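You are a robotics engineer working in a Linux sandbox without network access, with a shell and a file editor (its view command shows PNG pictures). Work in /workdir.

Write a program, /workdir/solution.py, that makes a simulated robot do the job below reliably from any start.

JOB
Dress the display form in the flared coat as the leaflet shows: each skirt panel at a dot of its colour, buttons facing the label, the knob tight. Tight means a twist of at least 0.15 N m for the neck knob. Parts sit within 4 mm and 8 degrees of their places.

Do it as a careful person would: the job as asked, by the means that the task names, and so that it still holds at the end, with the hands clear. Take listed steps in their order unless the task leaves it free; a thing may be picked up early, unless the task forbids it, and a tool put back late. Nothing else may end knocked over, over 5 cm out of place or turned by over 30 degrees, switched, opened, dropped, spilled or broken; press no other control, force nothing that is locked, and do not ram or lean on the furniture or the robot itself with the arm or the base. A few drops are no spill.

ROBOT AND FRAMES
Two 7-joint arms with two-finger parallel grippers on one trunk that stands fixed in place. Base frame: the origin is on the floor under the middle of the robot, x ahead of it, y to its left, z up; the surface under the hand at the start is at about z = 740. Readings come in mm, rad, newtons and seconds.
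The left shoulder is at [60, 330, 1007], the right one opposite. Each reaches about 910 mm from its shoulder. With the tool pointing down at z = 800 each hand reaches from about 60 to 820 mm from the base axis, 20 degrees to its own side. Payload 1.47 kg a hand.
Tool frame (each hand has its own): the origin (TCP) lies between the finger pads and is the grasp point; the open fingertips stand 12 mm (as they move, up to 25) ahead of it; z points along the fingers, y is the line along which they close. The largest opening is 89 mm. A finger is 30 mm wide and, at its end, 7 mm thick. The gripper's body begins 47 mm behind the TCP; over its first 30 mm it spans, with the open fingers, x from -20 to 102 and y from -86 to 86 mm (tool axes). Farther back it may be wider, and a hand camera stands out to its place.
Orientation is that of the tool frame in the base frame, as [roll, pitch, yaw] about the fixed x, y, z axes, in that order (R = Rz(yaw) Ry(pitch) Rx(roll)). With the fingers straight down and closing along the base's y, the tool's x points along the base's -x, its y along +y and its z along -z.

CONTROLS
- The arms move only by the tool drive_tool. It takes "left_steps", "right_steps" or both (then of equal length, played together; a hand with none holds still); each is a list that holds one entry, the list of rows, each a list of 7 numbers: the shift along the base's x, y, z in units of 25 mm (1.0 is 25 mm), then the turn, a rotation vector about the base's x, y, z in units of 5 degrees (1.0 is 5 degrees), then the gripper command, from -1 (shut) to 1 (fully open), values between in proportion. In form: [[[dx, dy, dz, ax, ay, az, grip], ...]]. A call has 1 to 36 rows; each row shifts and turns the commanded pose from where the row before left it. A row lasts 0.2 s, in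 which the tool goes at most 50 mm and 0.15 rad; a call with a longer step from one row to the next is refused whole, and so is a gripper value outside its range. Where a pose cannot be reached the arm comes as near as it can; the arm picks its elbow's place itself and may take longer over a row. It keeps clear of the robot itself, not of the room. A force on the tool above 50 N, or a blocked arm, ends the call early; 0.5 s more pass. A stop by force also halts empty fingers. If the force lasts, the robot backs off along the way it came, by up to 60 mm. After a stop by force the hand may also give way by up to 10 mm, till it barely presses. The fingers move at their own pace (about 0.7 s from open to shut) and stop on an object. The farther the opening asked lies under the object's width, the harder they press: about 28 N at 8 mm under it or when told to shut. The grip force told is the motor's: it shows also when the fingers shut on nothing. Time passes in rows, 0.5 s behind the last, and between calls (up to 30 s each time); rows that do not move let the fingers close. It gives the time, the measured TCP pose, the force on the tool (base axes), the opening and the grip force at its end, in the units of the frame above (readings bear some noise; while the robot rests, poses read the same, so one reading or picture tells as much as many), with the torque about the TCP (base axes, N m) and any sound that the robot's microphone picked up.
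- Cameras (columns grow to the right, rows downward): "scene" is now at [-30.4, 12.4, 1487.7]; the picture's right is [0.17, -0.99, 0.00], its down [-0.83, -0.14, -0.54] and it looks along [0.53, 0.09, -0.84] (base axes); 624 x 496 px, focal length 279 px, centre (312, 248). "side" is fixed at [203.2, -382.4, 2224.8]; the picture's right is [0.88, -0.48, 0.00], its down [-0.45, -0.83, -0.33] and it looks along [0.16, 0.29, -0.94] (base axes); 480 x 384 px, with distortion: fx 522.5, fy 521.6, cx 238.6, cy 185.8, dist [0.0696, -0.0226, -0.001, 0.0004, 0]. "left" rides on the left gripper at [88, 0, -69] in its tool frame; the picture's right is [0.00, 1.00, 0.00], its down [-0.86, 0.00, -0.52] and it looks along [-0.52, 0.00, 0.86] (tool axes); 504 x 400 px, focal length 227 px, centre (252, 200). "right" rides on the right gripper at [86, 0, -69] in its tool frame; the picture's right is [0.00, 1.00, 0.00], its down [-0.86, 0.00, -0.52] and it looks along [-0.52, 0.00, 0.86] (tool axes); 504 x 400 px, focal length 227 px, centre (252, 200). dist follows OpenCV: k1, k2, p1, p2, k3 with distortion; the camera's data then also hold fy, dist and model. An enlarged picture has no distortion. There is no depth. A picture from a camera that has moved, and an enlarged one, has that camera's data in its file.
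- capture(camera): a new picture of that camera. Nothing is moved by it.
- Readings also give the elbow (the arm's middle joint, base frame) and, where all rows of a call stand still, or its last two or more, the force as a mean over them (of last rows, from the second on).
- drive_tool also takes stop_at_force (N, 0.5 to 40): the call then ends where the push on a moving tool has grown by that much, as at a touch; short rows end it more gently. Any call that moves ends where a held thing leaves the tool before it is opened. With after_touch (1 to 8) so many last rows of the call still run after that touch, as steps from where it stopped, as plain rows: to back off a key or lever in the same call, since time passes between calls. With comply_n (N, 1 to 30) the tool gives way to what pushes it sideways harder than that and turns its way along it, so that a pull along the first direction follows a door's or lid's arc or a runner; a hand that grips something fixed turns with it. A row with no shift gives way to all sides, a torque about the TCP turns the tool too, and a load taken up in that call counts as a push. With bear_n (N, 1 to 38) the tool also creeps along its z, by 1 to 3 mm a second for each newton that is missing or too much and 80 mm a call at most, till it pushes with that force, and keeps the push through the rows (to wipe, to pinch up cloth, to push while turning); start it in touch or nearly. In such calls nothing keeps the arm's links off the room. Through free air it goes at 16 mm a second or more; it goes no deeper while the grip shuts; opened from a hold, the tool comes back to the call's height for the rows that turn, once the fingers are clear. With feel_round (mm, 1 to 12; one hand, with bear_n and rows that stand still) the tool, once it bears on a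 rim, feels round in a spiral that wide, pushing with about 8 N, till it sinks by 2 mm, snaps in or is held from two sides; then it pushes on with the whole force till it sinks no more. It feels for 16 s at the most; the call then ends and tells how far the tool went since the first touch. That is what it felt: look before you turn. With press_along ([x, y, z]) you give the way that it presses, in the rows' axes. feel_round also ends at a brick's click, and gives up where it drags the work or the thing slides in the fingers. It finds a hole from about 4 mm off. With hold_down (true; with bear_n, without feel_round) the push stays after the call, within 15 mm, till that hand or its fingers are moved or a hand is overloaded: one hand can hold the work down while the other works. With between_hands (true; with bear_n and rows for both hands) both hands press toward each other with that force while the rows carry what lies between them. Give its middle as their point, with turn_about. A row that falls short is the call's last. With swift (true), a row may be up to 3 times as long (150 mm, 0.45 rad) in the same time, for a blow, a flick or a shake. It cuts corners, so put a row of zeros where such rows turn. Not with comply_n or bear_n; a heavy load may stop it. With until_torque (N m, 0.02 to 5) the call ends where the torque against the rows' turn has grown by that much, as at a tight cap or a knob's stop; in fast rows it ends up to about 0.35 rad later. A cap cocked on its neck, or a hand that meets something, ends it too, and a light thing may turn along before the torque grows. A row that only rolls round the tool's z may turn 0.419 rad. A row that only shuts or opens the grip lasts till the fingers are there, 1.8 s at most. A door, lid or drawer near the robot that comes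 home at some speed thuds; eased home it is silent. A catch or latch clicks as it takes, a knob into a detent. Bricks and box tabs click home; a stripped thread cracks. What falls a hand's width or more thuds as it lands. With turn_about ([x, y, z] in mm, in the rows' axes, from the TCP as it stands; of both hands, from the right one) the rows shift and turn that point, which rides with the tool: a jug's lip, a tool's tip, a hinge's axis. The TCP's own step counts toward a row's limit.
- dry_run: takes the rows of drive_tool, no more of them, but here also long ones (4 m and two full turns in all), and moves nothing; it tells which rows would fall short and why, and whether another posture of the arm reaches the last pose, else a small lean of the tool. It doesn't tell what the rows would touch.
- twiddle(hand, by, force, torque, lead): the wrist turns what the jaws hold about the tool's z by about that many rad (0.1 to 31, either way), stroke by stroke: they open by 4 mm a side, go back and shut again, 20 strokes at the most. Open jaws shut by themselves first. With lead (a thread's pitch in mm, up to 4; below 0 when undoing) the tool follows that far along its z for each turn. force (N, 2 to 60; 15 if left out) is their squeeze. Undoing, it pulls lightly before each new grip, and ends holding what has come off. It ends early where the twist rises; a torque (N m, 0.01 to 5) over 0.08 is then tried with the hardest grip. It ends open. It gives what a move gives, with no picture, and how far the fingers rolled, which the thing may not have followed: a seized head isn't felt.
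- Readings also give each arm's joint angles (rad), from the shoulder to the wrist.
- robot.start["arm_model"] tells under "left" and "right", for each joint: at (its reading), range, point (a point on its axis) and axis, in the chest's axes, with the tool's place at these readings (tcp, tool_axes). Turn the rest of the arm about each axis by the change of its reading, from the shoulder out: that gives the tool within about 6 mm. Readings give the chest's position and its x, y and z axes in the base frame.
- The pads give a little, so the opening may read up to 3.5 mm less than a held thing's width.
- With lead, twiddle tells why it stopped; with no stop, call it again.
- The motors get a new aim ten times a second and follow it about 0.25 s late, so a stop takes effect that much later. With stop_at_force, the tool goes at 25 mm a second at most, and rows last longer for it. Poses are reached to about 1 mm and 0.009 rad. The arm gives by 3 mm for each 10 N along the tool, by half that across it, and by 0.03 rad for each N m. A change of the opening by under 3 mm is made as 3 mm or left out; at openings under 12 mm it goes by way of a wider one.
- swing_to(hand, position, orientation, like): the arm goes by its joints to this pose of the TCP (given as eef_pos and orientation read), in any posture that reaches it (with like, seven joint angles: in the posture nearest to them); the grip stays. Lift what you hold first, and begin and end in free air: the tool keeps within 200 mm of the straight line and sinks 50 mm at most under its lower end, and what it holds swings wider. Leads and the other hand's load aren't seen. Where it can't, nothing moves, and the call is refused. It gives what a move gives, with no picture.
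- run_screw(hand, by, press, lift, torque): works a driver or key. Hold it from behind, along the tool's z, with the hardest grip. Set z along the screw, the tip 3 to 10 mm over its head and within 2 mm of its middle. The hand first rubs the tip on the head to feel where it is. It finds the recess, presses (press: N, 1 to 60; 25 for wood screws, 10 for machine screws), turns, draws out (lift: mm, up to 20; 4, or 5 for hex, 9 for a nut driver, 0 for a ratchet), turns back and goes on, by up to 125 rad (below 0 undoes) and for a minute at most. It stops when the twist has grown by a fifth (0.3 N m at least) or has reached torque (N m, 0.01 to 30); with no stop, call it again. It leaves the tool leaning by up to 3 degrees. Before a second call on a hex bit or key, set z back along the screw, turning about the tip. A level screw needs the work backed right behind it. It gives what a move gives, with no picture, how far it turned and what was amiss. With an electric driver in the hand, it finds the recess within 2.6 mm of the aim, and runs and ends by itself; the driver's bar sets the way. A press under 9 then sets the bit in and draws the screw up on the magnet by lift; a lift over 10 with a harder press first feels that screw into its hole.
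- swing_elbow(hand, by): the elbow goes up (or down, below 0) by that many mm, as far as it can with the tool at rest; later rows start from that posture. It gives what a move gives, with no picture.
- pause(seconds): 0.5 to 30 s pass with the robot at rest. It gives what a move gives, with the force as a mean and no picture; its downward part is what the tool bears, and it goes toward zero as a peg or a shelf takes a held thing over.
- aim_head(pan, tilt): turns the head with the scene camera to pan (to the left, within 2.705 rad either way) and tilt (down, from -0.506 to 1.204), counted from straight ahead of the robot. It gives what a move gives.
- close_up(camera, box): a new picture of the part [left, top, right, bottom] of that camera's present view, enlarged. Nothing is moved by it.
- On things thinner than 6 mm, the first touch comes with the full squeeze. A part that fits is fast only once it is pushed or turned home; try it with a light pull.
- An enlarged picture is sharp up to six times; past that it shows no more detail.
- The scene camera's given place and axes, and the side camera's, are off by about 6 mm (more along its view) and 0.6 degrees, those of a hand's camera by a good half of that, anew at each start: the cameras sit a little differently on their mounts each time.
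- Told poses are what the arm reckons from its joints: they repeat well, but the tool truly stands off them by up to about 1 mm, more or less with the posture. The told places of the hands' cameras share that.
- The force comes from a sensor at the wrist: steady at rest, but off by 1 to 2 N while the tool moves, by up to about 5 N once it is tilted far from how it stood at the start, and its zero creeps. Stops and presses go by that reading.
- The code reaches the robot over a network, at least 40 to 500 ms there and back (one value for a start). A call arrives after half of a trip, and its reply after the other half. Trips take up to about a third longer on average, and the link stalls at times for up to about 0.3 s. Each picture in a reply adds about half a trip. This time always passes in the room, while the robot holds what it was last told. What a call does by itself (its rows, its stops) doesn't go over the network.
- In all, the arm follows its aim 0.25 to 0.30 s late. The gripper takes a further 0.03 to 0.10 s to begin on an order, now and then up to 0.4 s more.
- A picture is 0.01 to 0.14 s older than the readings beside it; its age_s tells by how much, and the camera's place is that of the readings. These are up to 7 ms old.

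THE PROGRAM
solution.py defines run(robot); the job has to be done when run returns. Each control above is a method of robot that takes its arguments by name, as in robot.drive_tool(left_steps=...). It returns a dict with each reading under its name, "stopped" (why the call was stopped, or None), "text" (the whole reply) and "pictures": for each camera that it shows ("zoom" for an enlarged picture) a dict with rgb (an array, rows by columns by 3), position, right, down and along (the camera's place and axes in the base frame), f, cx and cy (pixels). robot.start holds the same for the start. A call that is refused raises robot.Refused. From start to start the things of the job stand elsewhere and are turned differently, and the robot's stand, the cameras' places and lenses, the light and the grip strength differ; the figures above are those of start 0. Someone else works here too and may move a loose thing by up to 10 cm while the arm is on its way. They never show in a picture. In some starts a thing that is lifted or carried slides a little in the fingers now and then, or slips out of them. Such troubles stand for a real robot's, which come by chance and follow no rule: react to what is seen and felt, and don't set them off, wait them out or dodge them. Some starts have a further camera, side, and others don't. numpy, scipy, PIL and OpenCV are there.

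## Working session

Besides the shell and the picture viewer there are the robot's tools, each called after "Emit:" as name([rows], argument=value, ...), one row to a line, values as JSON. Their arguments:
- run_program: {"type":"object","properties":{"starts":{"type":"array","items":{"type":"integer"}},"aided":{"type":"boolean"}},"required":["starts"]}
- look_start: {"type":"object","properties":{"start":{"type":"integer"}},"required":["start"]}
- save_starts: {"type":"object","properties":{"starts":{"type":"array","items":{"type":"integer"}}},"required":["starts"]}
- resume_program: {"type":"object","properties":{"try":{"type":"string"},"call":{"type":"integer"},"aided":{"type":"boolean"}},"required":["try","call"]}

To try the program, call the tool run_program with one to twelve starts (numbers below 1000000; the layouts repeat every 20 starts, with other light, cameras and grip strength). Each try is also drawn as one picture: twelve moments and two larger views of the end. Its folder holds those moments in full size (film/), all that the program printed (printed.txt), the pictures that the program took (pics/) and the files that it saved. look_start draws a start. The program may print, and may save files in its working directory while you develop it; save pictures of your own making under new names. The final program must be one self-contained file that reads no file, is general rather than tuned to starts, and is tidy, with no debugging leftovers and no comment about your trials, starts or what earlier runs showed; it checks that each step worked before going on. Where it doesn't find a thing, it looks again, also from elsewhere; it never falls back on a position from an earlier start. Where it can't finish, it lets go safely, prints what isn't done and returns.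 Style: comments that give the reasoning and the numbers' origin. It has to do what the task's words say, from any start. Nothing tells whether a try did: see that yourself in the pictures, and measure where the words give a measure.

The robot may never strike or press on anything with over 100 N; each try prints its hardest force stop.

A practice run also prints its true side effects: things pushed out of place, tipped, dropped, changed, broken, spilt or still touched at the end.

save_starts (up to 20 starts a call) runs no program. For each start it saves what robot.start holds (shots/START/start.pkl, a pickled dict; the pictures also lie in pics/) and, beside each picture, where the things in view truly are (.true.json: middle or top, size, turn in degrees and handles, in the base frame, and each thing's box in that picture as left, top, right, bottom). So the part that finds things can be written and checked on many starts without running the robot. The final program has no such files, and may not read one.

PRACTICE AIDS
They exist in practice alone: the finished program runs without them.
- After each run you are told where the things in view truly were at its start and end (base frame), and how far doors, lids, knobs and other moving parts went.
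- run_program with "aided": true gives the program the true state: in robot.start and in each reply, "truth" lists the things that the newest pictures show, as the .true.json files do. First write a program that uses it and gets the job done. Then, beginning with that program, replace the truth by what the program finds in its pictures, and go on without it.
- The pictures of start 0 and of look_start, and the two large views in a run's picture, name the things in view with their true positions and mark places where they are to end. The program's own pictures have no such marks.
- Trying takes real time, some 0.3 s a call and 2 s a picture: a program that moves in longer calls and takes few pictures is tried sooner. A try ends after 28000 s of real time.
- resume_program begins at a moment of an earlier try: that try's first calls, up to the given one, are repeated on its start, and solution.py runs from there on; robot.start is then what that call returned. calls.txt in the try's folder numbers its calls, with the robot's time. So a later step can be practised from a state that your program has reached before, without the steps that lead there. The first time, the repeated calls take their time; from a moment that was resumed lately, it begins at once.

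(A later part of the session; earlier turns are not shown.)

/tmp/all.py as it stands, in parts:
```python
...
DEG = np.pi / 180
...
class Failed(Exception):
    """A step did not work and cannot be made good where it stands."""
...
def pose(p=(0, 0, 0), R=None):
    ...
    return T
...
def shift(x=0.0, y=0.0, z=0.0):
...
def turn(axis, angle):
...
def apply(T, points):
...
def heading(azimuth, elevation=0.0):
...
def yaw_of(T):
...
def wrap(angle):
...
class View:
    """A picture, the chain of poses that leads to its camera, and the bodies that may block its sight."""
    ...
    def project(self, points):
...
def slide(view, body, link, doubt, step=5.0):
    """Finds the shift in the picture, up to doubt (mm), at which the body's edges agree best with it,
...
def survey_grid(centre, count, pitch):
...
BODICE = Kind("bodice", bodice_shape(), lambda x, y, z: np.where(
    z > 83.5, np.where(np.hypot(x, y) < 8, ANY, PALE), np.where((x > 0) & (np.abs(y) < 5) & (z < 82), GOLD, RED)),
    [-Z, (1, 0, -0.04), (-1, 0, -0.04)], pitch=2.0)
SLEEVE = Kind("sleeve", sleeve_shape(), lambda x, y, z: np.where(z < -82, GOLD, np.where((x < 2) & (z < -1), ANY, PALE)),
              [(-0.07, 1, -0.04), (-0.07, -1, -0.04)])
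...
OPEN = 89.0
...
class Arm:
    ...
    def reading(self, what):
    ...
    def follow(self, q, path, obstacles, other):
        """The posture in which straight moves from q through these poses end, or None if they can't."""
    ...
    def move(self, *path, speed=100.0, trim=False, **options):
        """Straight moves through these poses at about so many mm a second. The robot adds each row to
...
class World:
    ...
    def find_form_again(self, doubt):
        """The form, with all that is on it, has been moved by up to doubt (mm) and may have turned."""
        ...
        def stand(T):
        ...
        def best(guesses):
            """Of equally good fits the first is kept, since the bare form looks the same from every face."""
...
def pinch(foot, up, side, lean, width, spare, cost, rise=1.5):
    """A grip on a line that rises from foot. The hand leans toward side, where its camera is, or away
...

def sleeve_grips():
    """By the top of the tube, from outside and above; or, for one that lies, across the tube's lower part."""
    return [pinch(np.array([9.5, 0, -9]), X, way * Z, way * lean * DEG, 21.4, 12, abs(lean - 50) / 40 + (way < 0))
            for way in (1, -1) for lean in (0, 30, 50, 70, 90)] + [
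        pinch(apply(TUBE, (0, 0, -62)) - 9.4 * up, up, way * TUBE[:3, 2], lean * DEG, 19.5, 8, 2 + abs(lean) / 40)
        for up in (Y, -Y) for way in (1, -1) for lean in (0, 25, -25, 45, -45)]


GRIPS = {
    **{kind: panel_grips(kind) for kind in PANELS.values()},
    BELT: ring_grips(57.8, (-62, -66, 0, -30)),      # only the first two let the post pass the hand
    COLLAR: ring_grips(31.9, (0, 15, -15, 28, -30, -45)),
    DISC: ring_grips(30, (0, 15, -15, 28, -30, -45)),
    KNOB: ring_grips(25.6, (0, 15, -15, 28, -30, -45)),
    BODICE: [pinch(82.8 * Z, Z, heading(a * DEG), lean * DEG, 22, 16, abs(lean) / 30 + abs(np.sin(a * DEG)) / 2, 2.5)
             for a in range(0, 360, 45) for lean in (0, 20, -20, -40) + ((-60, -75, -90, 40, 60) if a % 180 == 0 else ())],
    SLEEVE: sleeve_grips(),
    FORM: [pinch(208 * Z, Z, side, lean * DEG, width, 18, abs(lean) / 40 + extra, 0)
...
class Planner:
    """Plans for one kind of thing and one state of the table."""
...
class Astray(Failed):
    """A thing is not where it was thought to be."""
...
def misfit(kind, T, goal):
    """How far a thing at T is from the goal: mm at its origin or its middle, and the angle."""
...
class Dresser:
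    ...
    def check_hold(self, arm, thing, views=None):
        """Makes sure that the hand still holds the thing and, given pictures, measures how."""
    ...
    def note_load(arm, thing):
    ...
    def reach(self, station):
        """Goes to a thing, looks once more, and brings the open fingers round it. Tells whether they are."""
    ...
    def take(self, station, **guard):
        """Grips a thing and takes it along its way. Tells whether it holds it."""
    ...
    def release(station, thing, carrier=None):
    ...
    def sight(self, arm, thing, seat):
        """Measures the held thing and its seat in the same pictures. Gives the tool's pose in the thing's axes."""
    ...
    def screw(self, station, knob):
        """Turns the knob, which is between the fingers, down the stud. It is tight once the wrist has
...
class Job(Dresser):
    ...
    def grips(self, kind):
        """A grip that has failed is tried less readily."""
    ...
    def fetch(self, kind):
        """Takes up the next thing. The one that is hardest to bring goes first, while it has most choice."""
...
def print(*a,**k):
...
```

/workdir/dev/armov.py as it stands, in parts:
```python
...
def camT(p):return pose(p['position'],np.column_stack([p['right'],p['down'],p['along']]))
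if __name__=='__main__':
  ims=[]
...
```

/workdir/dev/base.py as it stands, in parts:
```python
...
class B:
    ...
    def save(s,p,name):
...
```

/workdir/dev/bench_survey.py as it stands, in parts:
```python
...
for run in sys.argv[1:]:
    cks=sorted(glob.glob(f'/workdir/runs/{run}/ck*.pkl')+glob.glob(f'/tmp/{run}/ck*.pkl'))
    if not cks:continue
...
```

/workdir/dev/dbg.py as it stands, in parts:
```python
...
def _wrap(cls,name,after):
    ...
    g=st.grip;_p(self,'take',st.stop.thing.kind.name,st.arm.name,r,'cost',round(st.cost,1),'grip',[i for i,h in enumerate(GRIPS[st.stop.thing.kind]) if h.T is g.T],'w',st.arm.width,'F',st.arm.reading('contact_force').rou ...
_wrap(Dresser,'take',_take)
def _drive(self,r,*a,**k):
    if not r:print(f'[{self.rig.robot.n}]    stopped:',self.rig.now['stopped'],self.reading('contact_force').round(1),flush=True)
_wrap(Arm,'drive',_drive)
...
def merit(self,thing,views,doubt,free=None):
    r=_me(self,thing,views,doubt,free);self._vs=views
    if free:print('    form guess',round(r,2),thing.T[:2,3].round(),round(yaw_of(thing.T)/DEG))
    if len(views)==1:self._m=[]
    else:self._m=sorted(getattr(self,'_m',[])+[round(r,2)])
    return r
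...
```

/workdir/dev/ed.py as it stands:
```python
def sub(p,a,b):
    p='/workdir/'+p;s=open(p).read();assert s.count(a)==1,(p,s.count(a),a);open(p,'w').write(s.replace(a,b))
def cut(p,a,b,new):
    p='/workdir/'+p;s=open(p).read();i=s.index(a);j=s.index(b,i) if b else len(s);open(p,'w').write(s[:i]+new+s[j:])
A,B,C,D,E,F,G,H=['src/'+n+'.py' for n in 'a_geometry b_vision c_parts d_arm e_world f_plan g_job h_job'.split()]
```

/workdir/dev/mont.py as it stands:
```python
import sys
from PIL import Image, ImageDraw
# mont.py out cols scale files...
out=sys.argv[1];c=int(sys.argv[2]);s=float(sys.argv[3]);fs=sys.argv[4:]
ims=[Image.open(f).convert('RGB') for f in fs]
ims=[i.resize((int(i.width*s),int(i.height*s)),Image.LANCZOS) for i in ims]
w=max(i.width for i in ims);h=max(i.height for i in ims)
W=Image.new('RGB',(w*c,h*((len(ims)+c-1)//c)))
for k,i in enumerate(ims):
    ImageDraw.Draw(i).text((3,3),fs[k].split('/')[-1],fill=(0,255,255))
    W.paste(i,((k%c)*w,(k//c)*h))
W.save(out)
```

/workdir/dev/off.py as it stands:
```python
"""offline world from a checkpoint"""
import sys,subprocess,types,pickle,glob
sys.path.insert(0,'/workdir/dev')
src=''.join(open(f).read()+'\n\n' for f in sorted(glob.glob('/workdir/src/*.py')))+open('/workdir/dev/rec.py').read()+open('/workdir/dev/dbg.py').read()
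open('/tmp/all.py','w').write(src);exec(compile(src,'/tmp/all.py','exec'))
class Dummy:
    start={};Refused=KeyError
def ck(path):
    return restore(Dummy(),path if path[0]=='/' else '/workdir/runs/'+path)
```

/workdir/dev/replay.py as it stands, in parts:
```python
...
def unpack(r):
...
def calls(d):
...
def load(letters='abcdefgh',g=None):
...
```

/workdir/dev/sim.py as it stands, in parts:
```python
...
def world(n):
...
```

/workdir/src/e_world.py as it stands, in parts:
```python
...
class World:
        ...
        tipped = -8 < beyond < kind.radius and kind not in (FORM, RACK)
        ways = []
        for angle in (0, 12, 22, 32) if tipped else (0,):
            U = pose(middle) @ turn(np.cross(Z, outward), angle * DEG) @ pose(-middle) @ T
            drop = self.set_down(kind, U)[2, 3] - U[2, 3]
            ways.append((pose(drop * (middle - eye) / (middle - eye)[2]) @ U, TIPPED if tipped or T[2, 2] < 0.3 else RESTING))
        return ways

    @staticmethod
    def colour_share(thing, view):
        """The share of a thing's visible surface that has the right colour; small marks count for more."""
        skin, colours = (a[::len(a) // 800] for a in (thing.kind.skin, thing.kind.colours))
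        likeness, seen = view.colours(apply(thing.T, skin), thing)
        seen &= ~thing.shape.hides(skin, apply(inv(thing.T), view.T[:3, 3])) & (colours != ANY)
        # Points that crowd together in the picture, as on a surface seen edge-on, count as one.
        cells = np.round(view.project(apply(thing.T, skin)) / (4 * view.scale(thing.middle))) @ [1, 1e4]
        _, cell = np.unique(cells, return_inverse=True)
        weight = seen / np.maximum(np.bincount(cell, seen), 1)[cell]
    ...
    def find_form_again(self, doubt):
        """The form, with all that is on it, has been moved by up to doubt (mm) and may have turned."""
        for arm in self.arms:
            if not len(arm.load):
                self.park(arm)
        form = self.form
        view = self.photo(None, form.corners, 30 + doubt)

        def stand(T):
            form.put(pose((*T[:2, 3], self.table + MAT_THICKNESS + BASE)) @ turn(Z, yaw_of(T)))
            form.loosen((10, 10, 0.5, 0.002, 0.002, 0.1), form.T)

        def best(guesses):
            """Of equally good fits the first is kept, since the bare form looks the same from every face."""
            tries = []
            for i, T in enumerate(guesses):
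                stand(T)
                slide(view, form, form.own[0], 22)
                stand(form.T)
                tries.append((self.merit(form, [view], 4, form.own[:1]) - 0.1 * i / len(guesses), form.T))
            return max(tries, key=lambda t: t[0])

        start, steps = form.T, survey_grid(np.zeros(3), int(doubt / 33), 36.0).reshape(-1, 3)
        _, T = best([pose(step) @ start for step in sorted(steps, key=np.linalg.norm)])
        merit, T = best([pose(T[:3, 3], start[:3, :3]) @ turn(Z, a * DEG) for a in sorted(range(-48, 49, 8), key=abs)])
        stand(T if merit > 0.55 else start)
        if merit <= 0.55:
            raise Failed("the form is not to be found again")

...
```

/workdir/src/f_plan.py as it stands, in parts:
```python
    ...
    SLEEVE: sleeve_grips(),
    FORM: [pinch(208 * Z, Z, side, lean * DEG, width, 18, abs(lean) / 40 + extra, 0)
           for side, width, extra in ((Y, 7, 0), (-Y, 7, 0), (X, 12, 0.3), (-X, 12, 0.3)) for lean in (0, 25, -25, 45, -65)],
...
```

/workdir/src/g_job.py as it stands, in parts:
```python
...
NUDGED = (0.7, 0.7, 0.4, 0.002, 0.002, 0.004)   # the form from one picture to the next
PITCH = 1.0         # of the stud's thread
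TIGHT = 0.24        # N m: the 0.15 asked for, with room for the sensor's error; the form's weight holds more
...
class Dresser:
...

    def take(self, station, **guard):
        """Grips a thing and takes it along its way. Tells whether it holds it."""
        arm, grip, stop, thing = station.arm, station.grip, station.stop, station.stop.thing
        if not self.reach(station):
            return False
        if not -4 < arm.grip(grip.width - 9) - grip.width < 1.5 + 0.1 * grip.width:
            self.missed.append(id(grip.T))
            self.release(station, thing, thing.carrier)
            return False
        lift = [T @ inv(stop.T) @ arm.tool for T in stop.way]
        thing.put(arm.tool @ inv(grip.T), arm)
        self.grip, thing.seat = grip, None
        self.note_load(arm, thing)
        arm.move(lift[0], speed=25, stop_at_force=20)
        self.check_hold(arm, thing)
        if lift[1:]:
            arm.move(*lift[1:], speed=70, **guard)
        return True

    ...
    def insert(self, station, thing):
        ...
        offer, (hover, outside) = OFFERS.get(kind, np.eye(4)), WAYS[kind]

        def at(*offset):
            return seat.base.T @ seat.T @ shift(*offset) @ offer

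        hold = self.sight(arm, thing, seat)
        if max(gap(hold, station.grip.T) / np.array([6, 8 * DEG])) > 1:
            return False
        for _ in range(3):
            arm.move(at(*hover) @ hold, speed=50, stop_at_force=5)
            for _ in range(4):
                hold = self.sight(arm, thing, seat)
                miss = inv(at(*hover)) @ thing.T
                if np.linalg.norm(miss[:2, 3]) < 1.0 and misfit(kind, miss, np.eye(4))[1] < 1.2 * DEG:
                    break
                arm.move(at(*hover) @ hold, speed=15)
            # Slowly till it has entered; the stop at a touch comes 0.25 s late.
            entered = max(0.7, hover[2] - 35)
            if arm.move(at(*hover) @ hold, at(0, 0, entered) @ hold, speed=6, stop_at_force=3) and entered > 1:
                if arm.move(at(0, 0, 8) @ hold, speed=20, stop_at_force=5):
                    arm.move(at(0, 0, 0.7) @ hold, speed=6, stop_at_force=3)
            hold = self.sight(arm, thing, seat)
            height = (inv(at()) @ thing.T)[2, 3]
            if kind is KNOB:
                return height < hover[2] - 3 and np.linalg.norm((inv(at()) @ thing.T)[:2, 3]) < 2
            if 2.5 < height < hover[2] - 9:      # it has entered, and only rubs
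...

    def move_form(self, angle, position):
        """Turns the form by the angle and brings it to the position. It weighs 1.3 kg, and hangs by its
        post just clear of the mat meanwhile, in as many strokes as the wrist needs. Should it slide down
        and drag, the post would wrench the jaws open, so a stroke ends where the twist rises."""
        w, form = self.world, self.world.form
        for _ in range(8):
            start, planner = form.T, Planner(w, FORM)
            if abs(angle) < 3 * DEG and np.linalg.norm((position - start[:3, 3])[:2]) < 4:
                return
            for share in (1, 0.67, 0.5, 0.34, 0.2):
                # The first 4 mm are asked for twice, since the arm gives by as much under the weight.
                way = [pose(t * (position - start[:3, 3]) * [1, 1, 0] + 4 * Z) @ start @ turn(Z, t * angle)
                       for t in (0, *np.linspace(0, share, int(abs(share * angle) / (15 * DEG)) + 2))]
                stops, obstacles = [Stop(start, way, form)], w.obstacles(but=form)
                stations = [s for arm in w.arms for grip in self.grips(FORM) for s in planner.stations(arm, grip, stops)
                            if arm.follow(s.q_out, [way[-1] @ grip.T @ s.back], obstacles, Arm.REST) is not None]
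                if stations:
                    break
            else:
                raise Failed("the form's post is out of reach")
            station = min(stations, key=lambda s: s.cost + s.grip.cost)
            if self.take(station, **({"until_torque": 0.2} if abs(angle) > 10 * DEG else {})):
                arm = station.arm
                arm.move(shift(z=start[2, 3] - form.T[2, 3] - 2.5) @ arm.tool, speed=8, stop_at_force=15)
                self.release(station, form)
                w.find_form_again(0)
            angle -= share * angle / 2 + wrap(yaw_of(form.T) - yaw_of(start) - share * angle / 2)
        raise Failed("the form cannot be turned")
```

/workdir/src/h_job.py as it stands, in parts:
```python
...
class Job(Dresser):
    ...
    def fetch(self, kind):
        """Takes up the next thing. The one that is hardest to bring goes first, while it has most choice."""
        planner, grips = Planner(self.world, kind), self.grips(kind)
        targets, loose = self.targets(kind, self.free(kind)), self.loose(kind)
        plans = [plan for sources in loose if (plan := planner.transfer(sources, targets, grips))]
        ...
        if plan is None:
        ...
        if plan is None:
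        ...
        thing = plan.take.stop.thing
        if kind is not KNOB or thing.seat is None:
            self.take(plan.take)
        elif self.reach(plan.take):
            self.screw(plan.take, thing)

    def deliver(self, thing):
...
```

```bash
cd /workdir; python3 - <<'E'
exec(open('/workdir/dev/ed.py').read())
cut(G,"    def take(self, station, **guard):","    @staticmethod\n    def release",'''    def clasp(self, station):
        """Goes to a thing and grips it. Tells whether it holds it."""
        arm, grip, thing = station.arm, station.grip, station.stop.thing
        if not self.reach(station):
            return False
        if not -4 < arm.grip(grip.width - 9) - grip.width < 1.5 + 0.1 * grip.width:
            self.missed.append(id(grip.T))
            self.release(station, thing, thing.carrier)
            return False
        thing.put(arm.tool @ inv(grip.T), arm)
        self.grip, thing.seat = grip, None
        self.note_load(arm, thing)
        return True

    def lift(self, station):
        arm, stop = station.arm, station.stop
        way = [T @ inv(stop.T) @ arm.tool for T in stop.way]
        arm.move(way[0], speed=25, stop_at_force=20)
        self.check_hold(arm, stop.thing)
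        if way[1:]:
            arm.move(*way[1:], speed=70)

''')
sub(H,'''        if kind is not KNOB or thing.seat is None:
            self.take(plan.take)
        elif self.reach(plan.take):
            self.screw(plan.take, thing)
''','''        if kind is KNOB and thing.seat:
            if self.reach(plan.take):
                self.screw(plan.take, thing)
        elif self.clasp(plan.take):
            self.lift(plan.take)
''')
cut(G,"    def move_form(self",None,'''    def haul(self, station):
        """Takes the form along its way, hanging by its post just clear of the mat. The pads can barely
        hold its weight. Where it has slid down the hand rises again before the next step, for if it
        drags, the post wrenches the jaws open."""
        arm, form, way = station.arm, station.stop.thing, station.stop.way
        unloaded, width, ground, risen = arm.reading("contact_force")[2], arm.width, form.T[2, 3], 0
        for A, B in zip(way[:1] + way, way):
            lacking = FORM_WEIGHT - (unloaded - arm.reading("contact_force")[2])
            rise = GIVE * lacking + 1.5 if lacking > 1.5 else 0
            if risen + rise > 28 or abs(arm.width - width) > 1.5:
                break
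            risen += rise
            arm.move(shift(z=rise) @ B @ inv(A) @ arm.tool, speed=70, trim=True)
        arm.move(shift(z=-risen) @ arm.tool, speed=8, trim=True, stop_at_force=FORM_WEIGHT - 2)
        self.release(station, form)
        form.put(shift(z=ground - form.T[2, 3]) @ form.T)

    def move_form(self, angle, position):
        """Turns the form by the angle and brings it to the position, in as many strokes as the wrist needs."""
        w, form = self.world, self.world.form
        for _ in range(8):
            start, planner = form.T, Planner(w, FORM)
            step = (position - start[:3, 3]) * [1, 1, 0]
            if abs(angle) < 3 * DEG and np.linalg.norm(step) < 4:
                return
            for share in (1, 0.67, 0.5, 0.34, 0.2):
                count = int(share * max(abs(angle) / (20 * DEG), np.linalg.norm(step) / 20)) + 2
                way = [pose(t * step + 6 * Z) @ start @ turn(Z, t * angle) for t in np.linspace(0, share, count)]
                stops, obstacles = [Stop(start, way, form)], w.obstacles(but=form)
                stations = [s for arm in w.arms for grip in self.grips(FORM) for s in planner.stations(arm, grip, stops)
                            if arm.follow(s.q_out, [way[-1] @ grip.T @ s.back], obstacles, Arm.REST) is not None]
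                if stations:
                    break
            else:
                raise Failed("the form's post is out of reach")
            station = min(stations, key=lambda s: s.cost + s.grip.cost)
            if self.clasp(station):
                self.haul(station)
            w.find_form_again(0)
            angle -= share * angle / 2 + wrap(yaw_of(form.T) - yaw_of(start) - share * angle / 2)
        raise Failed("the form cannot be turned")
''')
sub(G,"PITCH = 1.0 ","FORM_WEIGHT = 13.5  # N, as the wrist feels it\nGIVE = 0.5          # mm that the outstretched arm gives for each N\nPITCH = 1.0 ")
sub(F,"FORM: [pinch(208 * Z,","FORM: [pinch(196 * Z,")
cut(E,"        def best(guesses):","        stand(T if merit",'''        def tried(T):
            stand(T)
            slide(view, form, form.own[0], 22)
            stand(form.T)
            return self.merit(form, [view], 4, form.own[:1]), form.T

        start, steps = form.T, survey_grid(np.zeros(3), int(doubt / 33), 36.0).reshape(-1, 3)
        _, T = max((tried(pose(step) @ start) for step in steps), key=lambda t: t[0])
        # The coat can look alike from several faces; a larger turn is believed only if it fits clearly better.
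        merit, T = max((tried(pose(T[:3, 3], start[:3, :3]) @ turn(Z, a * DEG)) for a in range(-176, 180, 8)),
                       key=lambda t: t[0] - 0.05 * (gap(start, t[1])[1] / FACE) ** 0.5)
''')
cut(G,"        for _ in range(3):\n            arm.move(at(*hover) @ hold, speed=50","            # Slowly till it has entered",'''        for _ in range(3):
            for speed in (50, 15, 15, 15):
                if not arm.move(at(*hover) @ hold, speed=speed, stop_at_force=5):
                    arm.move(at(*outside) @ hold, speed=25, stop_at_force=12)
                    raise Astray(self.world.form)       # nothing should be in the way so far out
                hold = self.sight(arm, thing, seat)
                miss = inv(at(*hover)) @ thing.T
                if np.linalg.norm(miss[:2, 3]) < 1.0 and misfit(kind, miss, np.eye(4))[1] < 1.2 * DEG:
                    break
''')
sub('dev/dbg.py',"_wrap(Dresser,'take',_take)","_wrap(Dresser,'clasp',_take)")
sub('dev/dbg.py',"    if free:print('    form guess',round(r,2),thing.T[:2,3].round(),round(yaw_of(thing.T)/DEG))\n","")
sub('dev/dbg.py',"stopped:',self.rig.now['stopped']","stopped:',self.rig.now['stopped'][11:75]")
E
grep -h "stopped" runs/02[5-6]_start{68,74,69,81,95}/trace.txt 2>/dev/null | cut -c1-70 | head -5; for r in 025_start68 025_start74 026_start69 026_start81 026_start95; do echo $r; grep -B1 "stopped" runs/$r/trace.txt | grep -A1 "sight \[ *2[0-9]\.\|sight \[.* 1[45][0-9]\.[0-9] " | cut -c1-110 | head; done
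```

```text
[221]    stopped: stopped in row 8 (left hand): the force on the tool 
[235]    stopped: stopped in row 15 (left hand): the force on the tool
[265]    stopped: stopped in row 15 (left hand): the force on the tool
[619]    stopped: stopped in row 8 (right hand): the force on the tool
[408]    stopped: stopped in row 7 (right hand): the force on the tool
025_start68
025_start74
026_start69
026_start81
026_start95
```

```bash
cd /workdir; sed -n '/INSPECT bodice/,$p' runs/026_start81/trace.txt | grep -v "sight\|checkpoint\|carried" | cut -c1-170 | head -40; ls runs/026_start81/o05*
```

```text
[483 890s] INSPECT bodice True [ 0.2  0.1 -0.4  0.  -0.2  0.1] form [661.8 158.3 764.7] 179.6
[488 896s] refit sleeve 0.95 2 moved [-0.3  0.6  0.8  0.2  1.3 -0.2]
[492 908s] take sleeve left True cost 0.0 grip [2] w 20.7 F [-0.1  0.2  0.5]
[494 908s] refit sleeve 0.79 2 moved [-1.   0.1 -1.3 -0.4 -0.3  0.2]
[499 917s] refit sleeve 0.84 2 moved [0.2 0.2 0.6 0.5 0.  0.2]
[502 920s] refit sleeve 0.85 2 moved [-0.   0.1  0.3  0.1 -0.  -0.3]
[505 927s] refit sleeve 0.83 2 moved [ 0.1  0.1  0.6  0.1  0.1 -0.2]
[509 931s] refit sleeve 0.92 2 moved [ 0.2  0.2  0.9 -0.4  0.   0.2]
[509 931s] INSPECT sleeve True [-0.2 -0.2  0.9  0.   0.1 -0.1] form [661.  157.6 764.7] 179.6
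Looking again: the sleeve has gone astray.
[509 931s] ASTRAY sleeve [720. 556. 815.] None
[518] second look sleeve 0.49 [761. 600. 758.] [-0.1  -0.99 -0.07] -> None [np.float64(0.38)] 60
[522] second look sleeve 0.55 [968. 168. 749.] [ 0.15 -0.98  0.15] -> None [] 0
[522] second look sleeve 0.55 [915. 225. 752.] [ 0.1  -0.99  0.07] -> None [] 0
[529] second look sleeve 0.59 [981.  55. 745.] [-0.03 -1.   -0.04] -> None [] 0
[529] second look sleeve 0.5 [975.  53. 751.] [ 0.05 -0.99  0.1 ] -> None [] 0
[540] second look sleeve 0.49 [ 644. -289.  754.] [-0.56 -0.83  0.03] -> None [np.float64(0.46)] 60
[543] second look sleeve 0.37 [ 817. -176.  759.] [-0.27 -0.94 -0.19] -> None [np.float64(0.42)] 60
[547] second look sleeve 0.38 [ 712. -280.  757.] [-0.13 -0.97 -0.2 ] -> None [np.float64(0.36)] 60
[549] second look sleeve 0.36 [ 613. -282.  759.] [-0.2   0.98 -0.08] -> None [np.float64(0.38)] 60
[558] second look sleeve 0.47 [439. 550. 760.] [-0.33 -0.92  0.2 ] -> None [np.float64(0.55)] 55
[562] second look sleeve 0.38 [738. 618. 756.] [ 0.07  0.97 -0.23] -> None [np.float64(0.55)] 110
[567] second look sleeve 0.65 [928. 300. 752.] [ 0.05  1.   -0.02] -> None [np.float64(0.52)] 60
[569] second look sleeve 0.61 [913. 281. 753.] [ 0.15 -0.98  0.09] -> None [np.float64(0.41)] 60
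[574] second look sleeve 0.67 [446. 501. 762.] [-0.07 -1.    0.02] -> None [np.float64(0.56)] 55
[581] second look sleeve 0.54 [966. 148. 747.] [-0.14  0.99  0.02] -> None [] 0
[581] second look sleeve 0.54 [967. 148. 747.] [-0.14  0.99  0.02] -> None [] 0
[593] second look sleeve 0.54 [ 450. -128.  753.] [-0.35  0.94 -0.04] -> None [np.float64(0.58)] 55
[595] second look sleeve 0.5 [ 441. -142.  748.] [-0.08 -1.   -0.04] -> None [np.float64(0.43)] 60
[600] second look sleeve 0.48 [ 680. -284.  749.] [-0.8  -0.6  -0.09] -> None [np.float64(0.32)] 60
[602] second look sleeve 0.41 [ 688. -290.  756.] [-0.6  -0.78 -0.16] -> None [np.float64(0.42)] 60
Given up: the sleeve is not to be found again.
Not done: 1 x sleeve, 1 x collar, 1 x neck disc, 1 x knob.
runs/026_start81/o0502_sight.jpg
runs/026_start81/o0505_sight.jpg
runs/026_start81/o0509_inspect.jpg
```

```bash
cd /workdir; cat dev/sim.py; ls shots | tr '\n' ' '; ls shots/3 shots/3/pics; python3 -c "
import json;d=json.load(open('shots/3/pics/000_scene.true.json'));print(json.dumps(d)[:1500])"
```

```text
# offline worlds from the saved truth
exec(open('/workdir/dev/tools.py').read());load_src(globals(),'ef')
import json,time
class Fake:
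    def __init__(s,n):s.start=pickle.load(open(f'/workdir/shots/{n}/start.pkl','rb'))
def truth(n):
    T={}
    for f in glob.glob(f'/workdir/shots/{n}/pics/*.true.json'):
        for t in json.load(open(f))['things']:T[(t['name'],*t['centre'])]=t
    return list(T.values())
def world(n):
    w=World(Rig(Fake(n)));tr=truth(n)
    P=np.array([t['centre'] for t in tr if 'panel' in t['name']]);F=np.array([round((P[:,0].min()+152-10)/50)*50+10,(P[:,1].min()+P[:,1].max())/2])
    w.mat=shift(F[0]-20,F[1],749);w.mat_half=np.array([178.5,438.5])
    w.form=Thing(FORM,shift(*F,765)@turn(Z,np.pi));w.things=[w.form];w.faces={RED:range(0,10,2),PALE:range(1,10,2)}
    for c,s in((RED,1),(PALE,-1)):
        for k in range(5):
            K=PANELS[c];R=K.rests[0];d=-apply(R,(0,0,0))[:2];yaw=s*np.pi/2-np.arctan2(d[1],d[0])
            w.things.append(Thing(K,shift(F[0]-152+66*k,F[1]+s*213,749)@turn(Z,yaw)@R))
    rack=Thing(RACK,shift(F[0]+60,F[1]+365,749));rack.shape=RACK.bulk;w.things+=[rack]+[Thing(SLEEVE,rack.T@h) for h in HOOKS]
    for t in tr:
        K={'waist belt':BELT,'coat bodice':BODICE,'stand collar':COLLAR,'neck disc':DISC}.get(t['name'])
        if K:
            c=t['centre'];T=shift(c[0],c[1],749)@turn(Z,(t['yaw']+(90 if K is BODICE else 0))*DEG)@K.rests[1 if t['tilt']>60 else 0]
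            if t['tilt']<60:
                m=apply(T,K.middle);o=unit([w.beyond_mat(m+d)-w.beyond_mat(m) for d in np.eye(3)]);T=pose(m)@turn(np.cross(Z,o),t['tilt']*DEG)@pose(-m)@T
            w.things.append(Thing(K,w.set_down(K,T)))
    w.clutter=[Shape().loft(ring(85,740,at=(F[0]+250,F[1]+430),n=12),ring(45,815,at=(F[0]+250,F[1]+430),n=12)),Shape().box(F[0]+200,F[0]+320,F[1]-300,F[1]+300,740,980)]
    return w,F
0 1 10 11 12 13 14 15 16 17 18 19 2 3 4 5 6 7 8 9 shots/3:
pics
start.pkl

shots/3/pics:
000_left.json
000_left.png
000_left.true.json
000_right.json
000_right.png
000_right.true.json
000_scene.json
000_scene.png
000_scene.true.json
000_side.json
000_side.png
000_side.true.json
{"time_s": 0.0, "things": [{"name": "skirt panel", "centre": [458.0, 273.0, 755.0], "size": [50.0, 76.0, 123.0], "yaw": 180.0, "tilt": 62, "foot_top_z": [692.0, 817.0], "box": [232, 265, 278, 278]}, {"name": "skirt panel", "centre": [524.0, 273.0, 755.0], "size": [50.0, 76.0, 123.0], "yaw": 180.0, "tilt": 62, "foot_top_z": [692.0, 817.0], "box": [239, 249, 283, 261]}, {"name": "skirt panel", "centre": [590.0, 273.0, 755.0], "size": [50.0, 76.0, 123.0], "yaw": 180.0, "tilt": 62, "foot_top_z": [692.0, 817.0], "box": [245, 235, 287, 246]}, {"name": "skirt panel", "centre": [656.0, 273.0, 755.0], "size": [50.0, 76.0, 123.0], "yaw": 180.0, "tilt": 62, "foot_top_z": [692.0, 817.0], "box": [251, 222, 291, 232]}, {"name": "skirt panel", "centre": [722.0, 273.0, 755.0], "size": [50.0, 76.0, 123.0], "yaw": 180.0, "tilt": 62, "foot_top_z": [692.0, 817.0], "box": [256, 210, 295, 219]}, {"name": "skirt panel", "centre": [458.0, -153.0, 755.0], "size": [50.0, 76.0, 123.0], "yaw": 0.0, "tilt": 62, "foot_top_z": [692.0, 817.0], "box": [370, 285, 421, 303]}, {"name": "skirt panel", "centre": [524.0, -153.0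, 755.0], "size": [50.0, 76.0, 123.0], "yaw": 0.0, "tilt": 62, "foot_top_z": [692.0, 817.0], "box": [371, 267, 419, 284]}, {"name": "skirt panel", "centre": [590.0, -153.0, 755.0], "size": [50.0, 76.0, 123.0], "yaw": 0.0, "tilt": 62, "foot_top_z": [692.0, 817.0], "box": [371, 251, 418, 266]}, {"name": "skirt panel", "centre": [656.0, -153.0, 755.0], "size": [50.0, 76.0, 123.0], "yaw": 0.0, "
```

```bash
cd /workdir; python3 - <<'E'
import json,glob,numpy as np
for n in range(20):
    T={}
    for f in glob.glob(f'/workdir/shots/{n}/pics/*.true.json'):
        for t in json.load(open(f))['things']:T[(t['name'],*t['centre'])]=t
    tr=list(T.values());P=np.array([t['centre'] for t in tr if 'panel' in t['name']]);F=np.array([round((P[:,0].min()+152-10)/50)*50+10,(P[:,1].min()+P[:,1].max())/2])
    print(n,F,[(t['name'].split()[1][:3],[int(v) for v in t['centre']],int(t['yaw']),t['tilt']) for t in tr if 'bodice' in t['name'] or 'belt' in t['name']])
E
python3 - <<'E'
from PIL import Image
a=Image.open('/workdir/runs/026_start69/film.png');print(a.size)
E
ls runs/026_start69/o04* runs/026_start95/o04* | tail -8
```

```text
0 [510. 110.] [('bel', [320, -313, 754], -35, 17), ('bod', [337, 472, 799], 92, 0)]
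1 [660. 160.] [('bel', [483, -233, 755], -106, 0), ('bod', [814, 567, 799], -150, 0)]
2 [560. 110.] [('bel', [582, -321, 755], 51, 0), ('bod', [500, 464, 799], -34, 0)]
3 [610.  60.] [('bel', [721, -362, 755], -166, 0), ('bod', [536, 574, 767], -40, 88)]
4 [610.  10.] [('bel', [535, -373, 755], -143, 0), ('bod', [505, 405, 799], 14, 0)]
5 [510.  60.] [('bel', [320, -16, 755], 135, 0), ('bod', [415, 542, 790], 107, 0)]
6 [610.  60.] [('bel', [450, -318, 755], -7, 0), ('bod', [511, 583, 767], -158, 88)]
7 [460.  60.] [('bel', [284, -331, 755], -40, 0), ('bod', [407, 532, 794], -56, 11)]
8 [460. -40.] [('bel', [349, -474, 755], 165, 0), ('bod', [609, 300, 799], -165, 0)]
9 [610.  60.] [('bel', [756, -389, 752], -99, 12), ('bod', [837, 369, 767], -99, 88)]
10 [560. 160.] [('bel', [564, -286, 754], 52, 16), ('bod', [454, 582, 799], -168, 0)]
11 [510. 160.] [('bel', [567, -272, 755], -162, 0), ('bod', [418, 592, 799], -42, 0)]
12 [510. -40.] [('bel', [315, -400, 755], -109, 0), ('bod', [459, 336, 799], -175, 0)]
13 [460. -40.] [('bel', [356, -457, 755], 75, 0), ('bod', [457, 489, 767], 175, 88)]
14 [560.  10.] [('bel', [458, -369, 755], 61, 0), ('bod', [706, 442, 799], 79, 0)]
15 [560.  60.] [('bel', [417, -348, 755], 16, 0), ('bod', [792, 435, 767], 96, 88)]
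16 [610. 110.] [('bel', [463, -283, 755], 51, 0), ('bod', [600, 474, 799], -61, 0)]
17 [660.  10.] [('bel', [694, -400, 755], 23, 0), ('bod', [651, 409, 799], 101, 0)]
18 [460.  60.] [('bel', [377, -369, 755], 164, 0), ('bod', [439, 425, 799], -123, 0)]
19 [560.  10.] [('bel', [679, -427, 755], -172, 0), ('bod', [390, 427, 799], -50, 0)]
(1280, 1000)
runs/026_start95/o0471_second.jpg
runs/026_start95/o0475_second.jpg
runs/026_start95/o0479_second.jpg
runs/026_start95/o0483_second.jpg
runs/026_start95/o0487_second.jpg
runs/026_start95/o0491_second.jpg
runs/026_start95/o0495_second.jpg
runs/026_start95/o0499_second.jpg
```

```bash
cd /workdir; ls runs/026_start69/o04* | tail -3; python3 dev/mont.py /tmp/m.png 1 1 $(ls runs/026_start69/o04*second* | tail -1) runs/026_start95/o0499_second.jpg
```

```text
runs/026_start69/o0487_second.jpg
runs/026_start69/o0491_second.jpg
runs/026_start69/o0495_second.jpg
```

View /tmp/m.png

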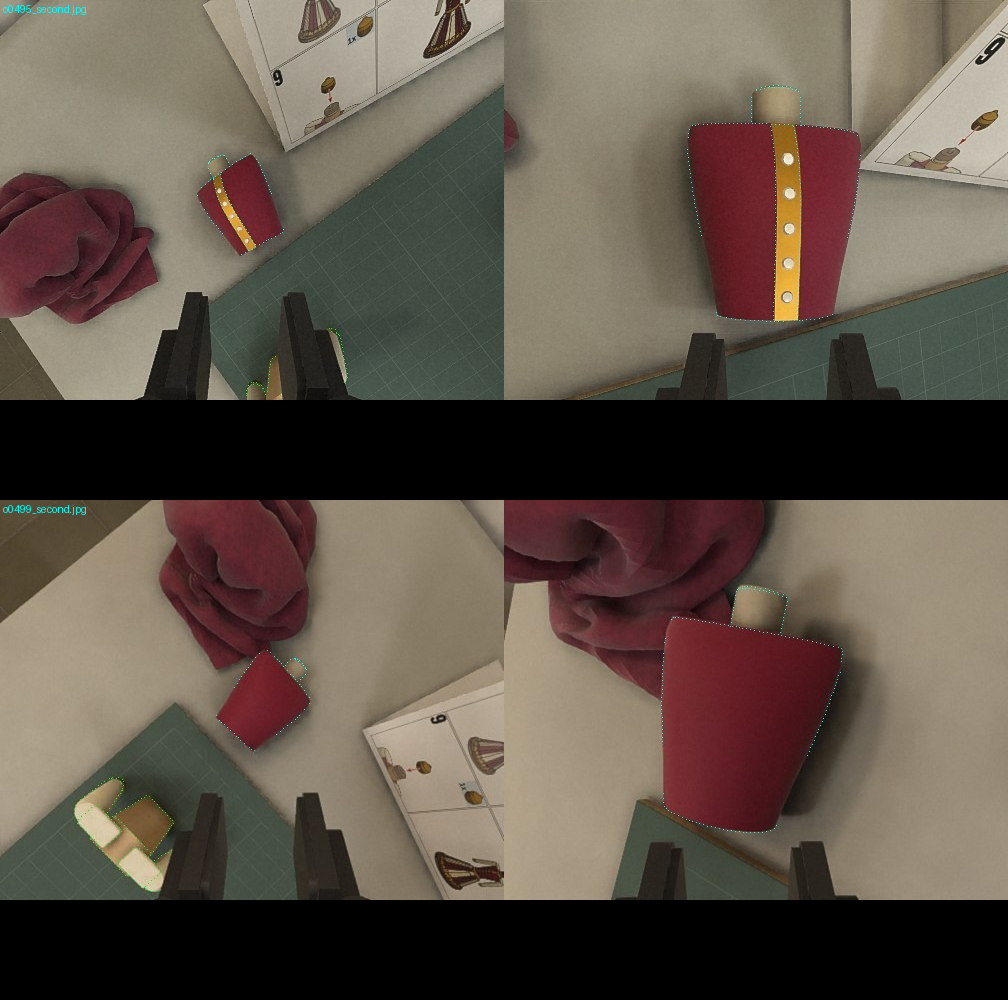

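```bash
cd /workdir; grep -h "take bodice" runs/02[5-6]*/trace.txt | cut -c1-100; python3 - <<'E'
exec(open('/workdir/dev/ed.py').read())
sub(F,'''def sleeve_grips():''','''def bodice_grips():
    """By the neck; or, for one that lies with its neck out of reach, across the chest, where the sides
    are nearly parallel."""
    return [pinch(82.8 * Z, Z, heading(a * DEG), lean * DEG, 22, 16, abs(lean) / 30 + abs(np.sin(a * DEG)) / 2, 2.5)
            for a in range(0, 360, 45) for lean in (0, 20, -20, -40) + ((-60, -75, -90, 40, 60) if a % 180 == 0 else ())] + [
        pinch(54 * Z - 12 * up, up, -np.sign(lean) * Z, lean * DEG, 77.5, OPEN - 77.5, 3)
        for up in (X, -X) for lean in (20, 35, 50, -20, -35, -50)]


def sleeve_grips():''')
cut(F,"    BODICE: [pinch(82.8","    SLEEVE: sleeve_grips","    BODICE: bodice_grips(),\n")
E
ls runs/026_start69/ck04* runs/026_start95/ck04* | sed -n '1,2p;36,42p'
cat > /tmp/pl.py <<'E'
exec(open('/workdir/dev/off.py').read());print=_b.print
import time
def fetch_plan(d,kind):
    out=[]
    d.clasp=lambda st:out.append(st)
    d.move_form=lambda a,p:out.append(('turn',round(a/DEG)))
    rel=d.relay
    def relay(*a):
        r=rel(*a);print('  relay',r and round(r.cost,1), r and hasattr(r,'leave') and (r.leave.stop.T[:3,3].round(),r.leave.stop.T[2,:3].round(2)));return r
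    d.relay=relay
    t0=time.time()
    try:d.fetch(kind)
    except Failed as e:out.append(str(e))
    s=out[0];print(kind.name,s if not isinstance(s,Station) else (s.arm.name,round(s.cost,1),[i for i,h in enumerate(GRIPS[kind]) if h.T is s.grip.T],d.offers),round(time.time()-t0),'s')
    return s
E
cat > /tmp/t1.py <<'E'
exec(open('/tmp/pl.py').read())
for p in ['026_start69/ck0422.pkl','026_start95/ck0438.pkl']:
    d=ck(p);fetch_plan(d,BODICE)
    for c in d.world.clutter:print(c.hoops[0].min((0,1)).round(),c.hoops[0].max((0,1)).round())
d=ck('026_start81/ck0509.pkl');fetch_plan(d,SLEEVE)
for c in d.world.clutter:print(c.hoops[0].min((0,1)).round(),c.hoops[0].max((0,1)).round())
d.world.clutter=[];fetch_plan(d,SLEEVE)
E
cd /tmp; python3 /tmp/t1.py
```

```text
[472 964s] take bodice left True cost 0.0 grip [0] w 22.1 F [0.3 0.2 0. ]
[421 677s] take bodice left False cost 0.0 grip [19] w 37.8 F [-0.3 -0.5  0.5]
[428 688s] take bodice left True cost 0.1 grip [19] w 22.1 F [ 0.  -0.3 -0.3]
[458 848s] take bodice left False cost 0.2 grip [33] w 37.5 F [-0.4  0.1  0.2]
[465 860s] take bodice left True cost 0.1 grip [33] w 21.9 F [-0.5  0.2 -0.6]
runs/026_start69/ck0422.pkl
runs/026_start69/ck0431.pkl
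  relay None None
bodice the bodice has gone astray 0 s
[798. 432. 740.] [1055.  689.  815.]
[ 769. -148.  740.] [990. 323. 980.]
bodice ('left', np.float64(0.3), [45], 2) 0 s
[747. 437. 739.] [997. 687. 814.]
[ 738. -108.  739.] [944. 354. 979.]
  relay None None
sleeve the sleeve has gone astray 0 s
[869. 533. 739.] [1119.  783.  814.]
[ 850. -101.  739.] [1044.  367.  979.]
  relay None None
  relay None None
sleeve the sleeve has gone astray 0 s
```

```bash
cd /tmp; cat > /tmp/t2.py <<'E'
exec(open('/tmp/pl.py').read())
from replay import calls,unpack
ims=[]
for run,p in [('026_start69','ck0422.pkl'),('026_start95','ck0438.pkl')]:
    d=ck(run+'/'+p);w=d.world
    C=[c for c in calls('/workdir/runs/'+run) if not isinstance(c[2],str)]
    first=int(sorted(glob.glob(f'/workdir/runs/{run}/o*refit*'))[0].split('/')[-1][1:5])
    n=[i for i in range(1,first-2) if C[i][1].get('camera')=='scene'][-1]
    pic=list(unpack(C[n][2])['pictures'].values())[0];v=View(pic,[w.scene_camera])
    im=cv2.resize(pic['rgb'],None,fx=1.25,fy=1.25)
    for c in w.clutter:
        for r in c.hoops[0]:cv2.polylines(im,[np.int32(v.project(r)*1.25)],True,(0,255,255),1)
    print(w.clutter[1].hoops[0][0].round()[:,:2].tolist(),w.mat[:2,3],w.mat_half,yaw_of(w.mat)/DEG)
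    ims.append(im)
Image.fromarray(np.hstack(ims)).save('/tmp/m.png')
E
python3 /tmp/t2.py
```

```text
[[940.0, 323.0], [868.0, 323.0], [841.0, 314.0], [769.0, 44.0], [769.0, -142.0], [925.0, -148.0]] [588.75  58.75] [177.25 439.75] 0.0
[[894.0, 354.0], [846.0, 354.0], [738.0, -21.0], [738.0, -84.0], [822.0, -108.0], [870.0, -108.0], [894.0, 222.0]] [540.  60.] [178.5 438.5] 0.0
```

View /tmp/m.png

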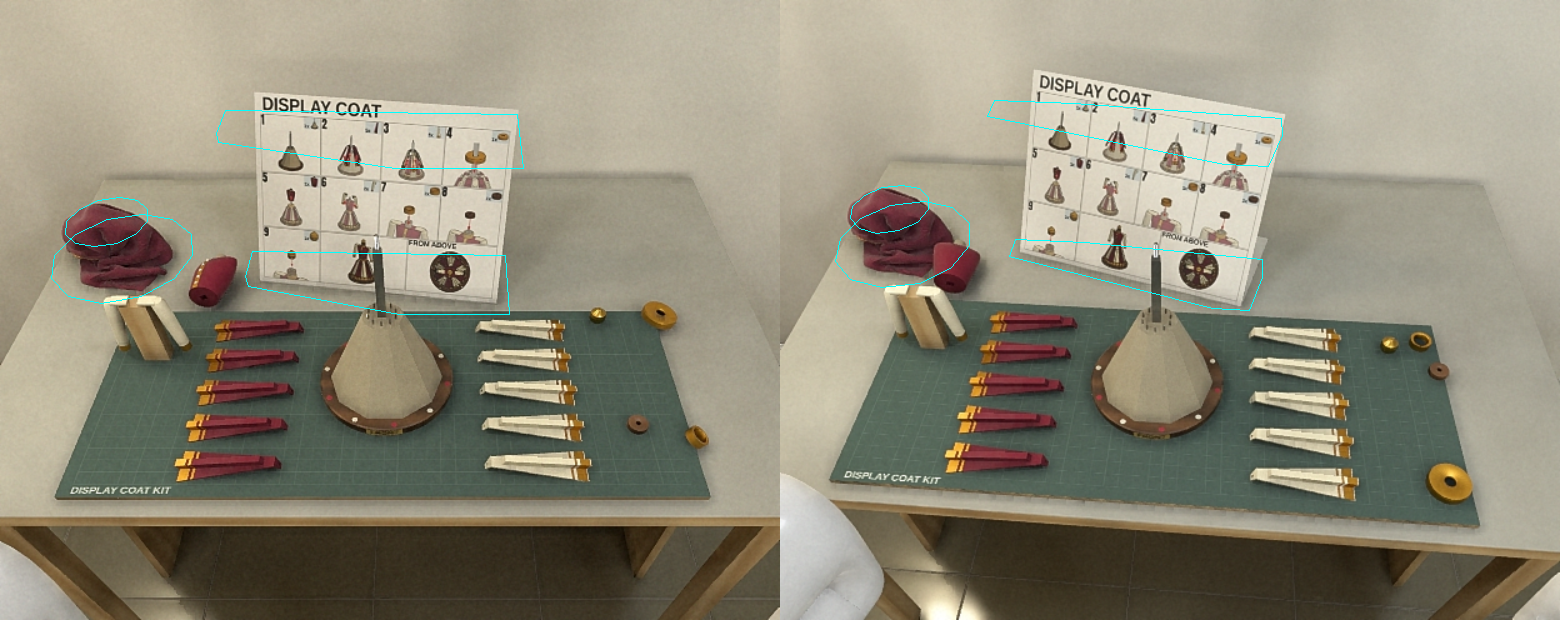

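```bash
cd /tmp; cat > /tmp/t3.py <<'E'
exec(open('/tmp/pl.py').read())
from replay import calls,unpack
from scipy.optimize import least_squares
def clutter_view(run):
    d=ck(sorted(glob.glob(f'/workdir/runs/{run}/ck*'))[0]);w=d.world
    C=[c for c in calls('/workdir/runs/'+run) if not isinstance(c[2],str)]
    first=int(sorted(glob.glob(f'/workdir/runs/{run}/o*refit*'))[0].split('/')[-1][1:5])
    n=[i for i in range(1,first-2) if C[i][1].get('camera')=='scene'][-1]
    pic=list(unpack(C[n][2])['pictures'].values())[0]
    return d,pic
if __name__=='__main__':
  ims=[]
  for run,px in [('026_start69',[(255,93),(518,110),(500,304),(258,282)]),('026_start95',[(254,70),(505,114),(463,306),(239,257)])]:
    d,pic=clutter_view(run);v=View(pic,[d.world.scene_camera]);px=np.array(px)/1.25
    def frame(p):return shift(p[0],p[1],740)@turn(Z,p[2])@turn(Y,p[3])
    def corners(p):return apply(frame(p),[(0,p[4]/2,p[5]),(0,-p[4]/2,p[5]),(0,-p[4]/2,0),(0,p[4]/2,0)])
    r=least_squares(lambda p:(v.project(corners(p))-px).ravel(),[820,80,0,0.3,430,290]);p=r.x;print(p[:2],p[2:4]/DEG,p[4:],r.fun.round(1),corners(p).round())
    yy,zz=np.meshgrid(np.arange(260,-260,-.7),np.arange(330,-30,-.7));G=apply(frame(p),np.stack([0*yy,yy,zz],-1))
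    im=cv2.remap(pic['rgb'],v.project(G).astype(np.float32),None,cv2.INTER_CUBIC)
    for y in range(-200,201,100):cv2.putText(im,f'|{y}',(int((260-y)/.7)-2,12),0,.4,(255,0,0))
    for z in range(0,301,100):cv2.putText(im,f'-{z}',(0,int((330-z)/.7)+4),0,.4,(255,0,0))
    ims.append(im)
  Image.fromarray(np.hstack(ims)).save('/tmp/m.png')
E
python3 /tmp/t3.py
```

```text
[823.57  86.19] [-7.43 33.71] [428.36 304.19] [ 0.   0.5  1.2 -0.3 -1.2 -0.5 -0.1  0.4] [[1019.  277.  993.]
 [ 963. -148.  993.]
 [ 796. -126.  740.]
 [ 851.  299.  740.]]
[796.79 132.45] [-13.98  31.91] [420.61 304.13] [-0.3  1.2  0.6 -1.  -0.6  0.7  0.3 -0.8] [[1004.  298.  998.]
 [ 902. -110.  998.]
 [ 746.  -72.  740.]
 [ 848.  337.  740.]]
```

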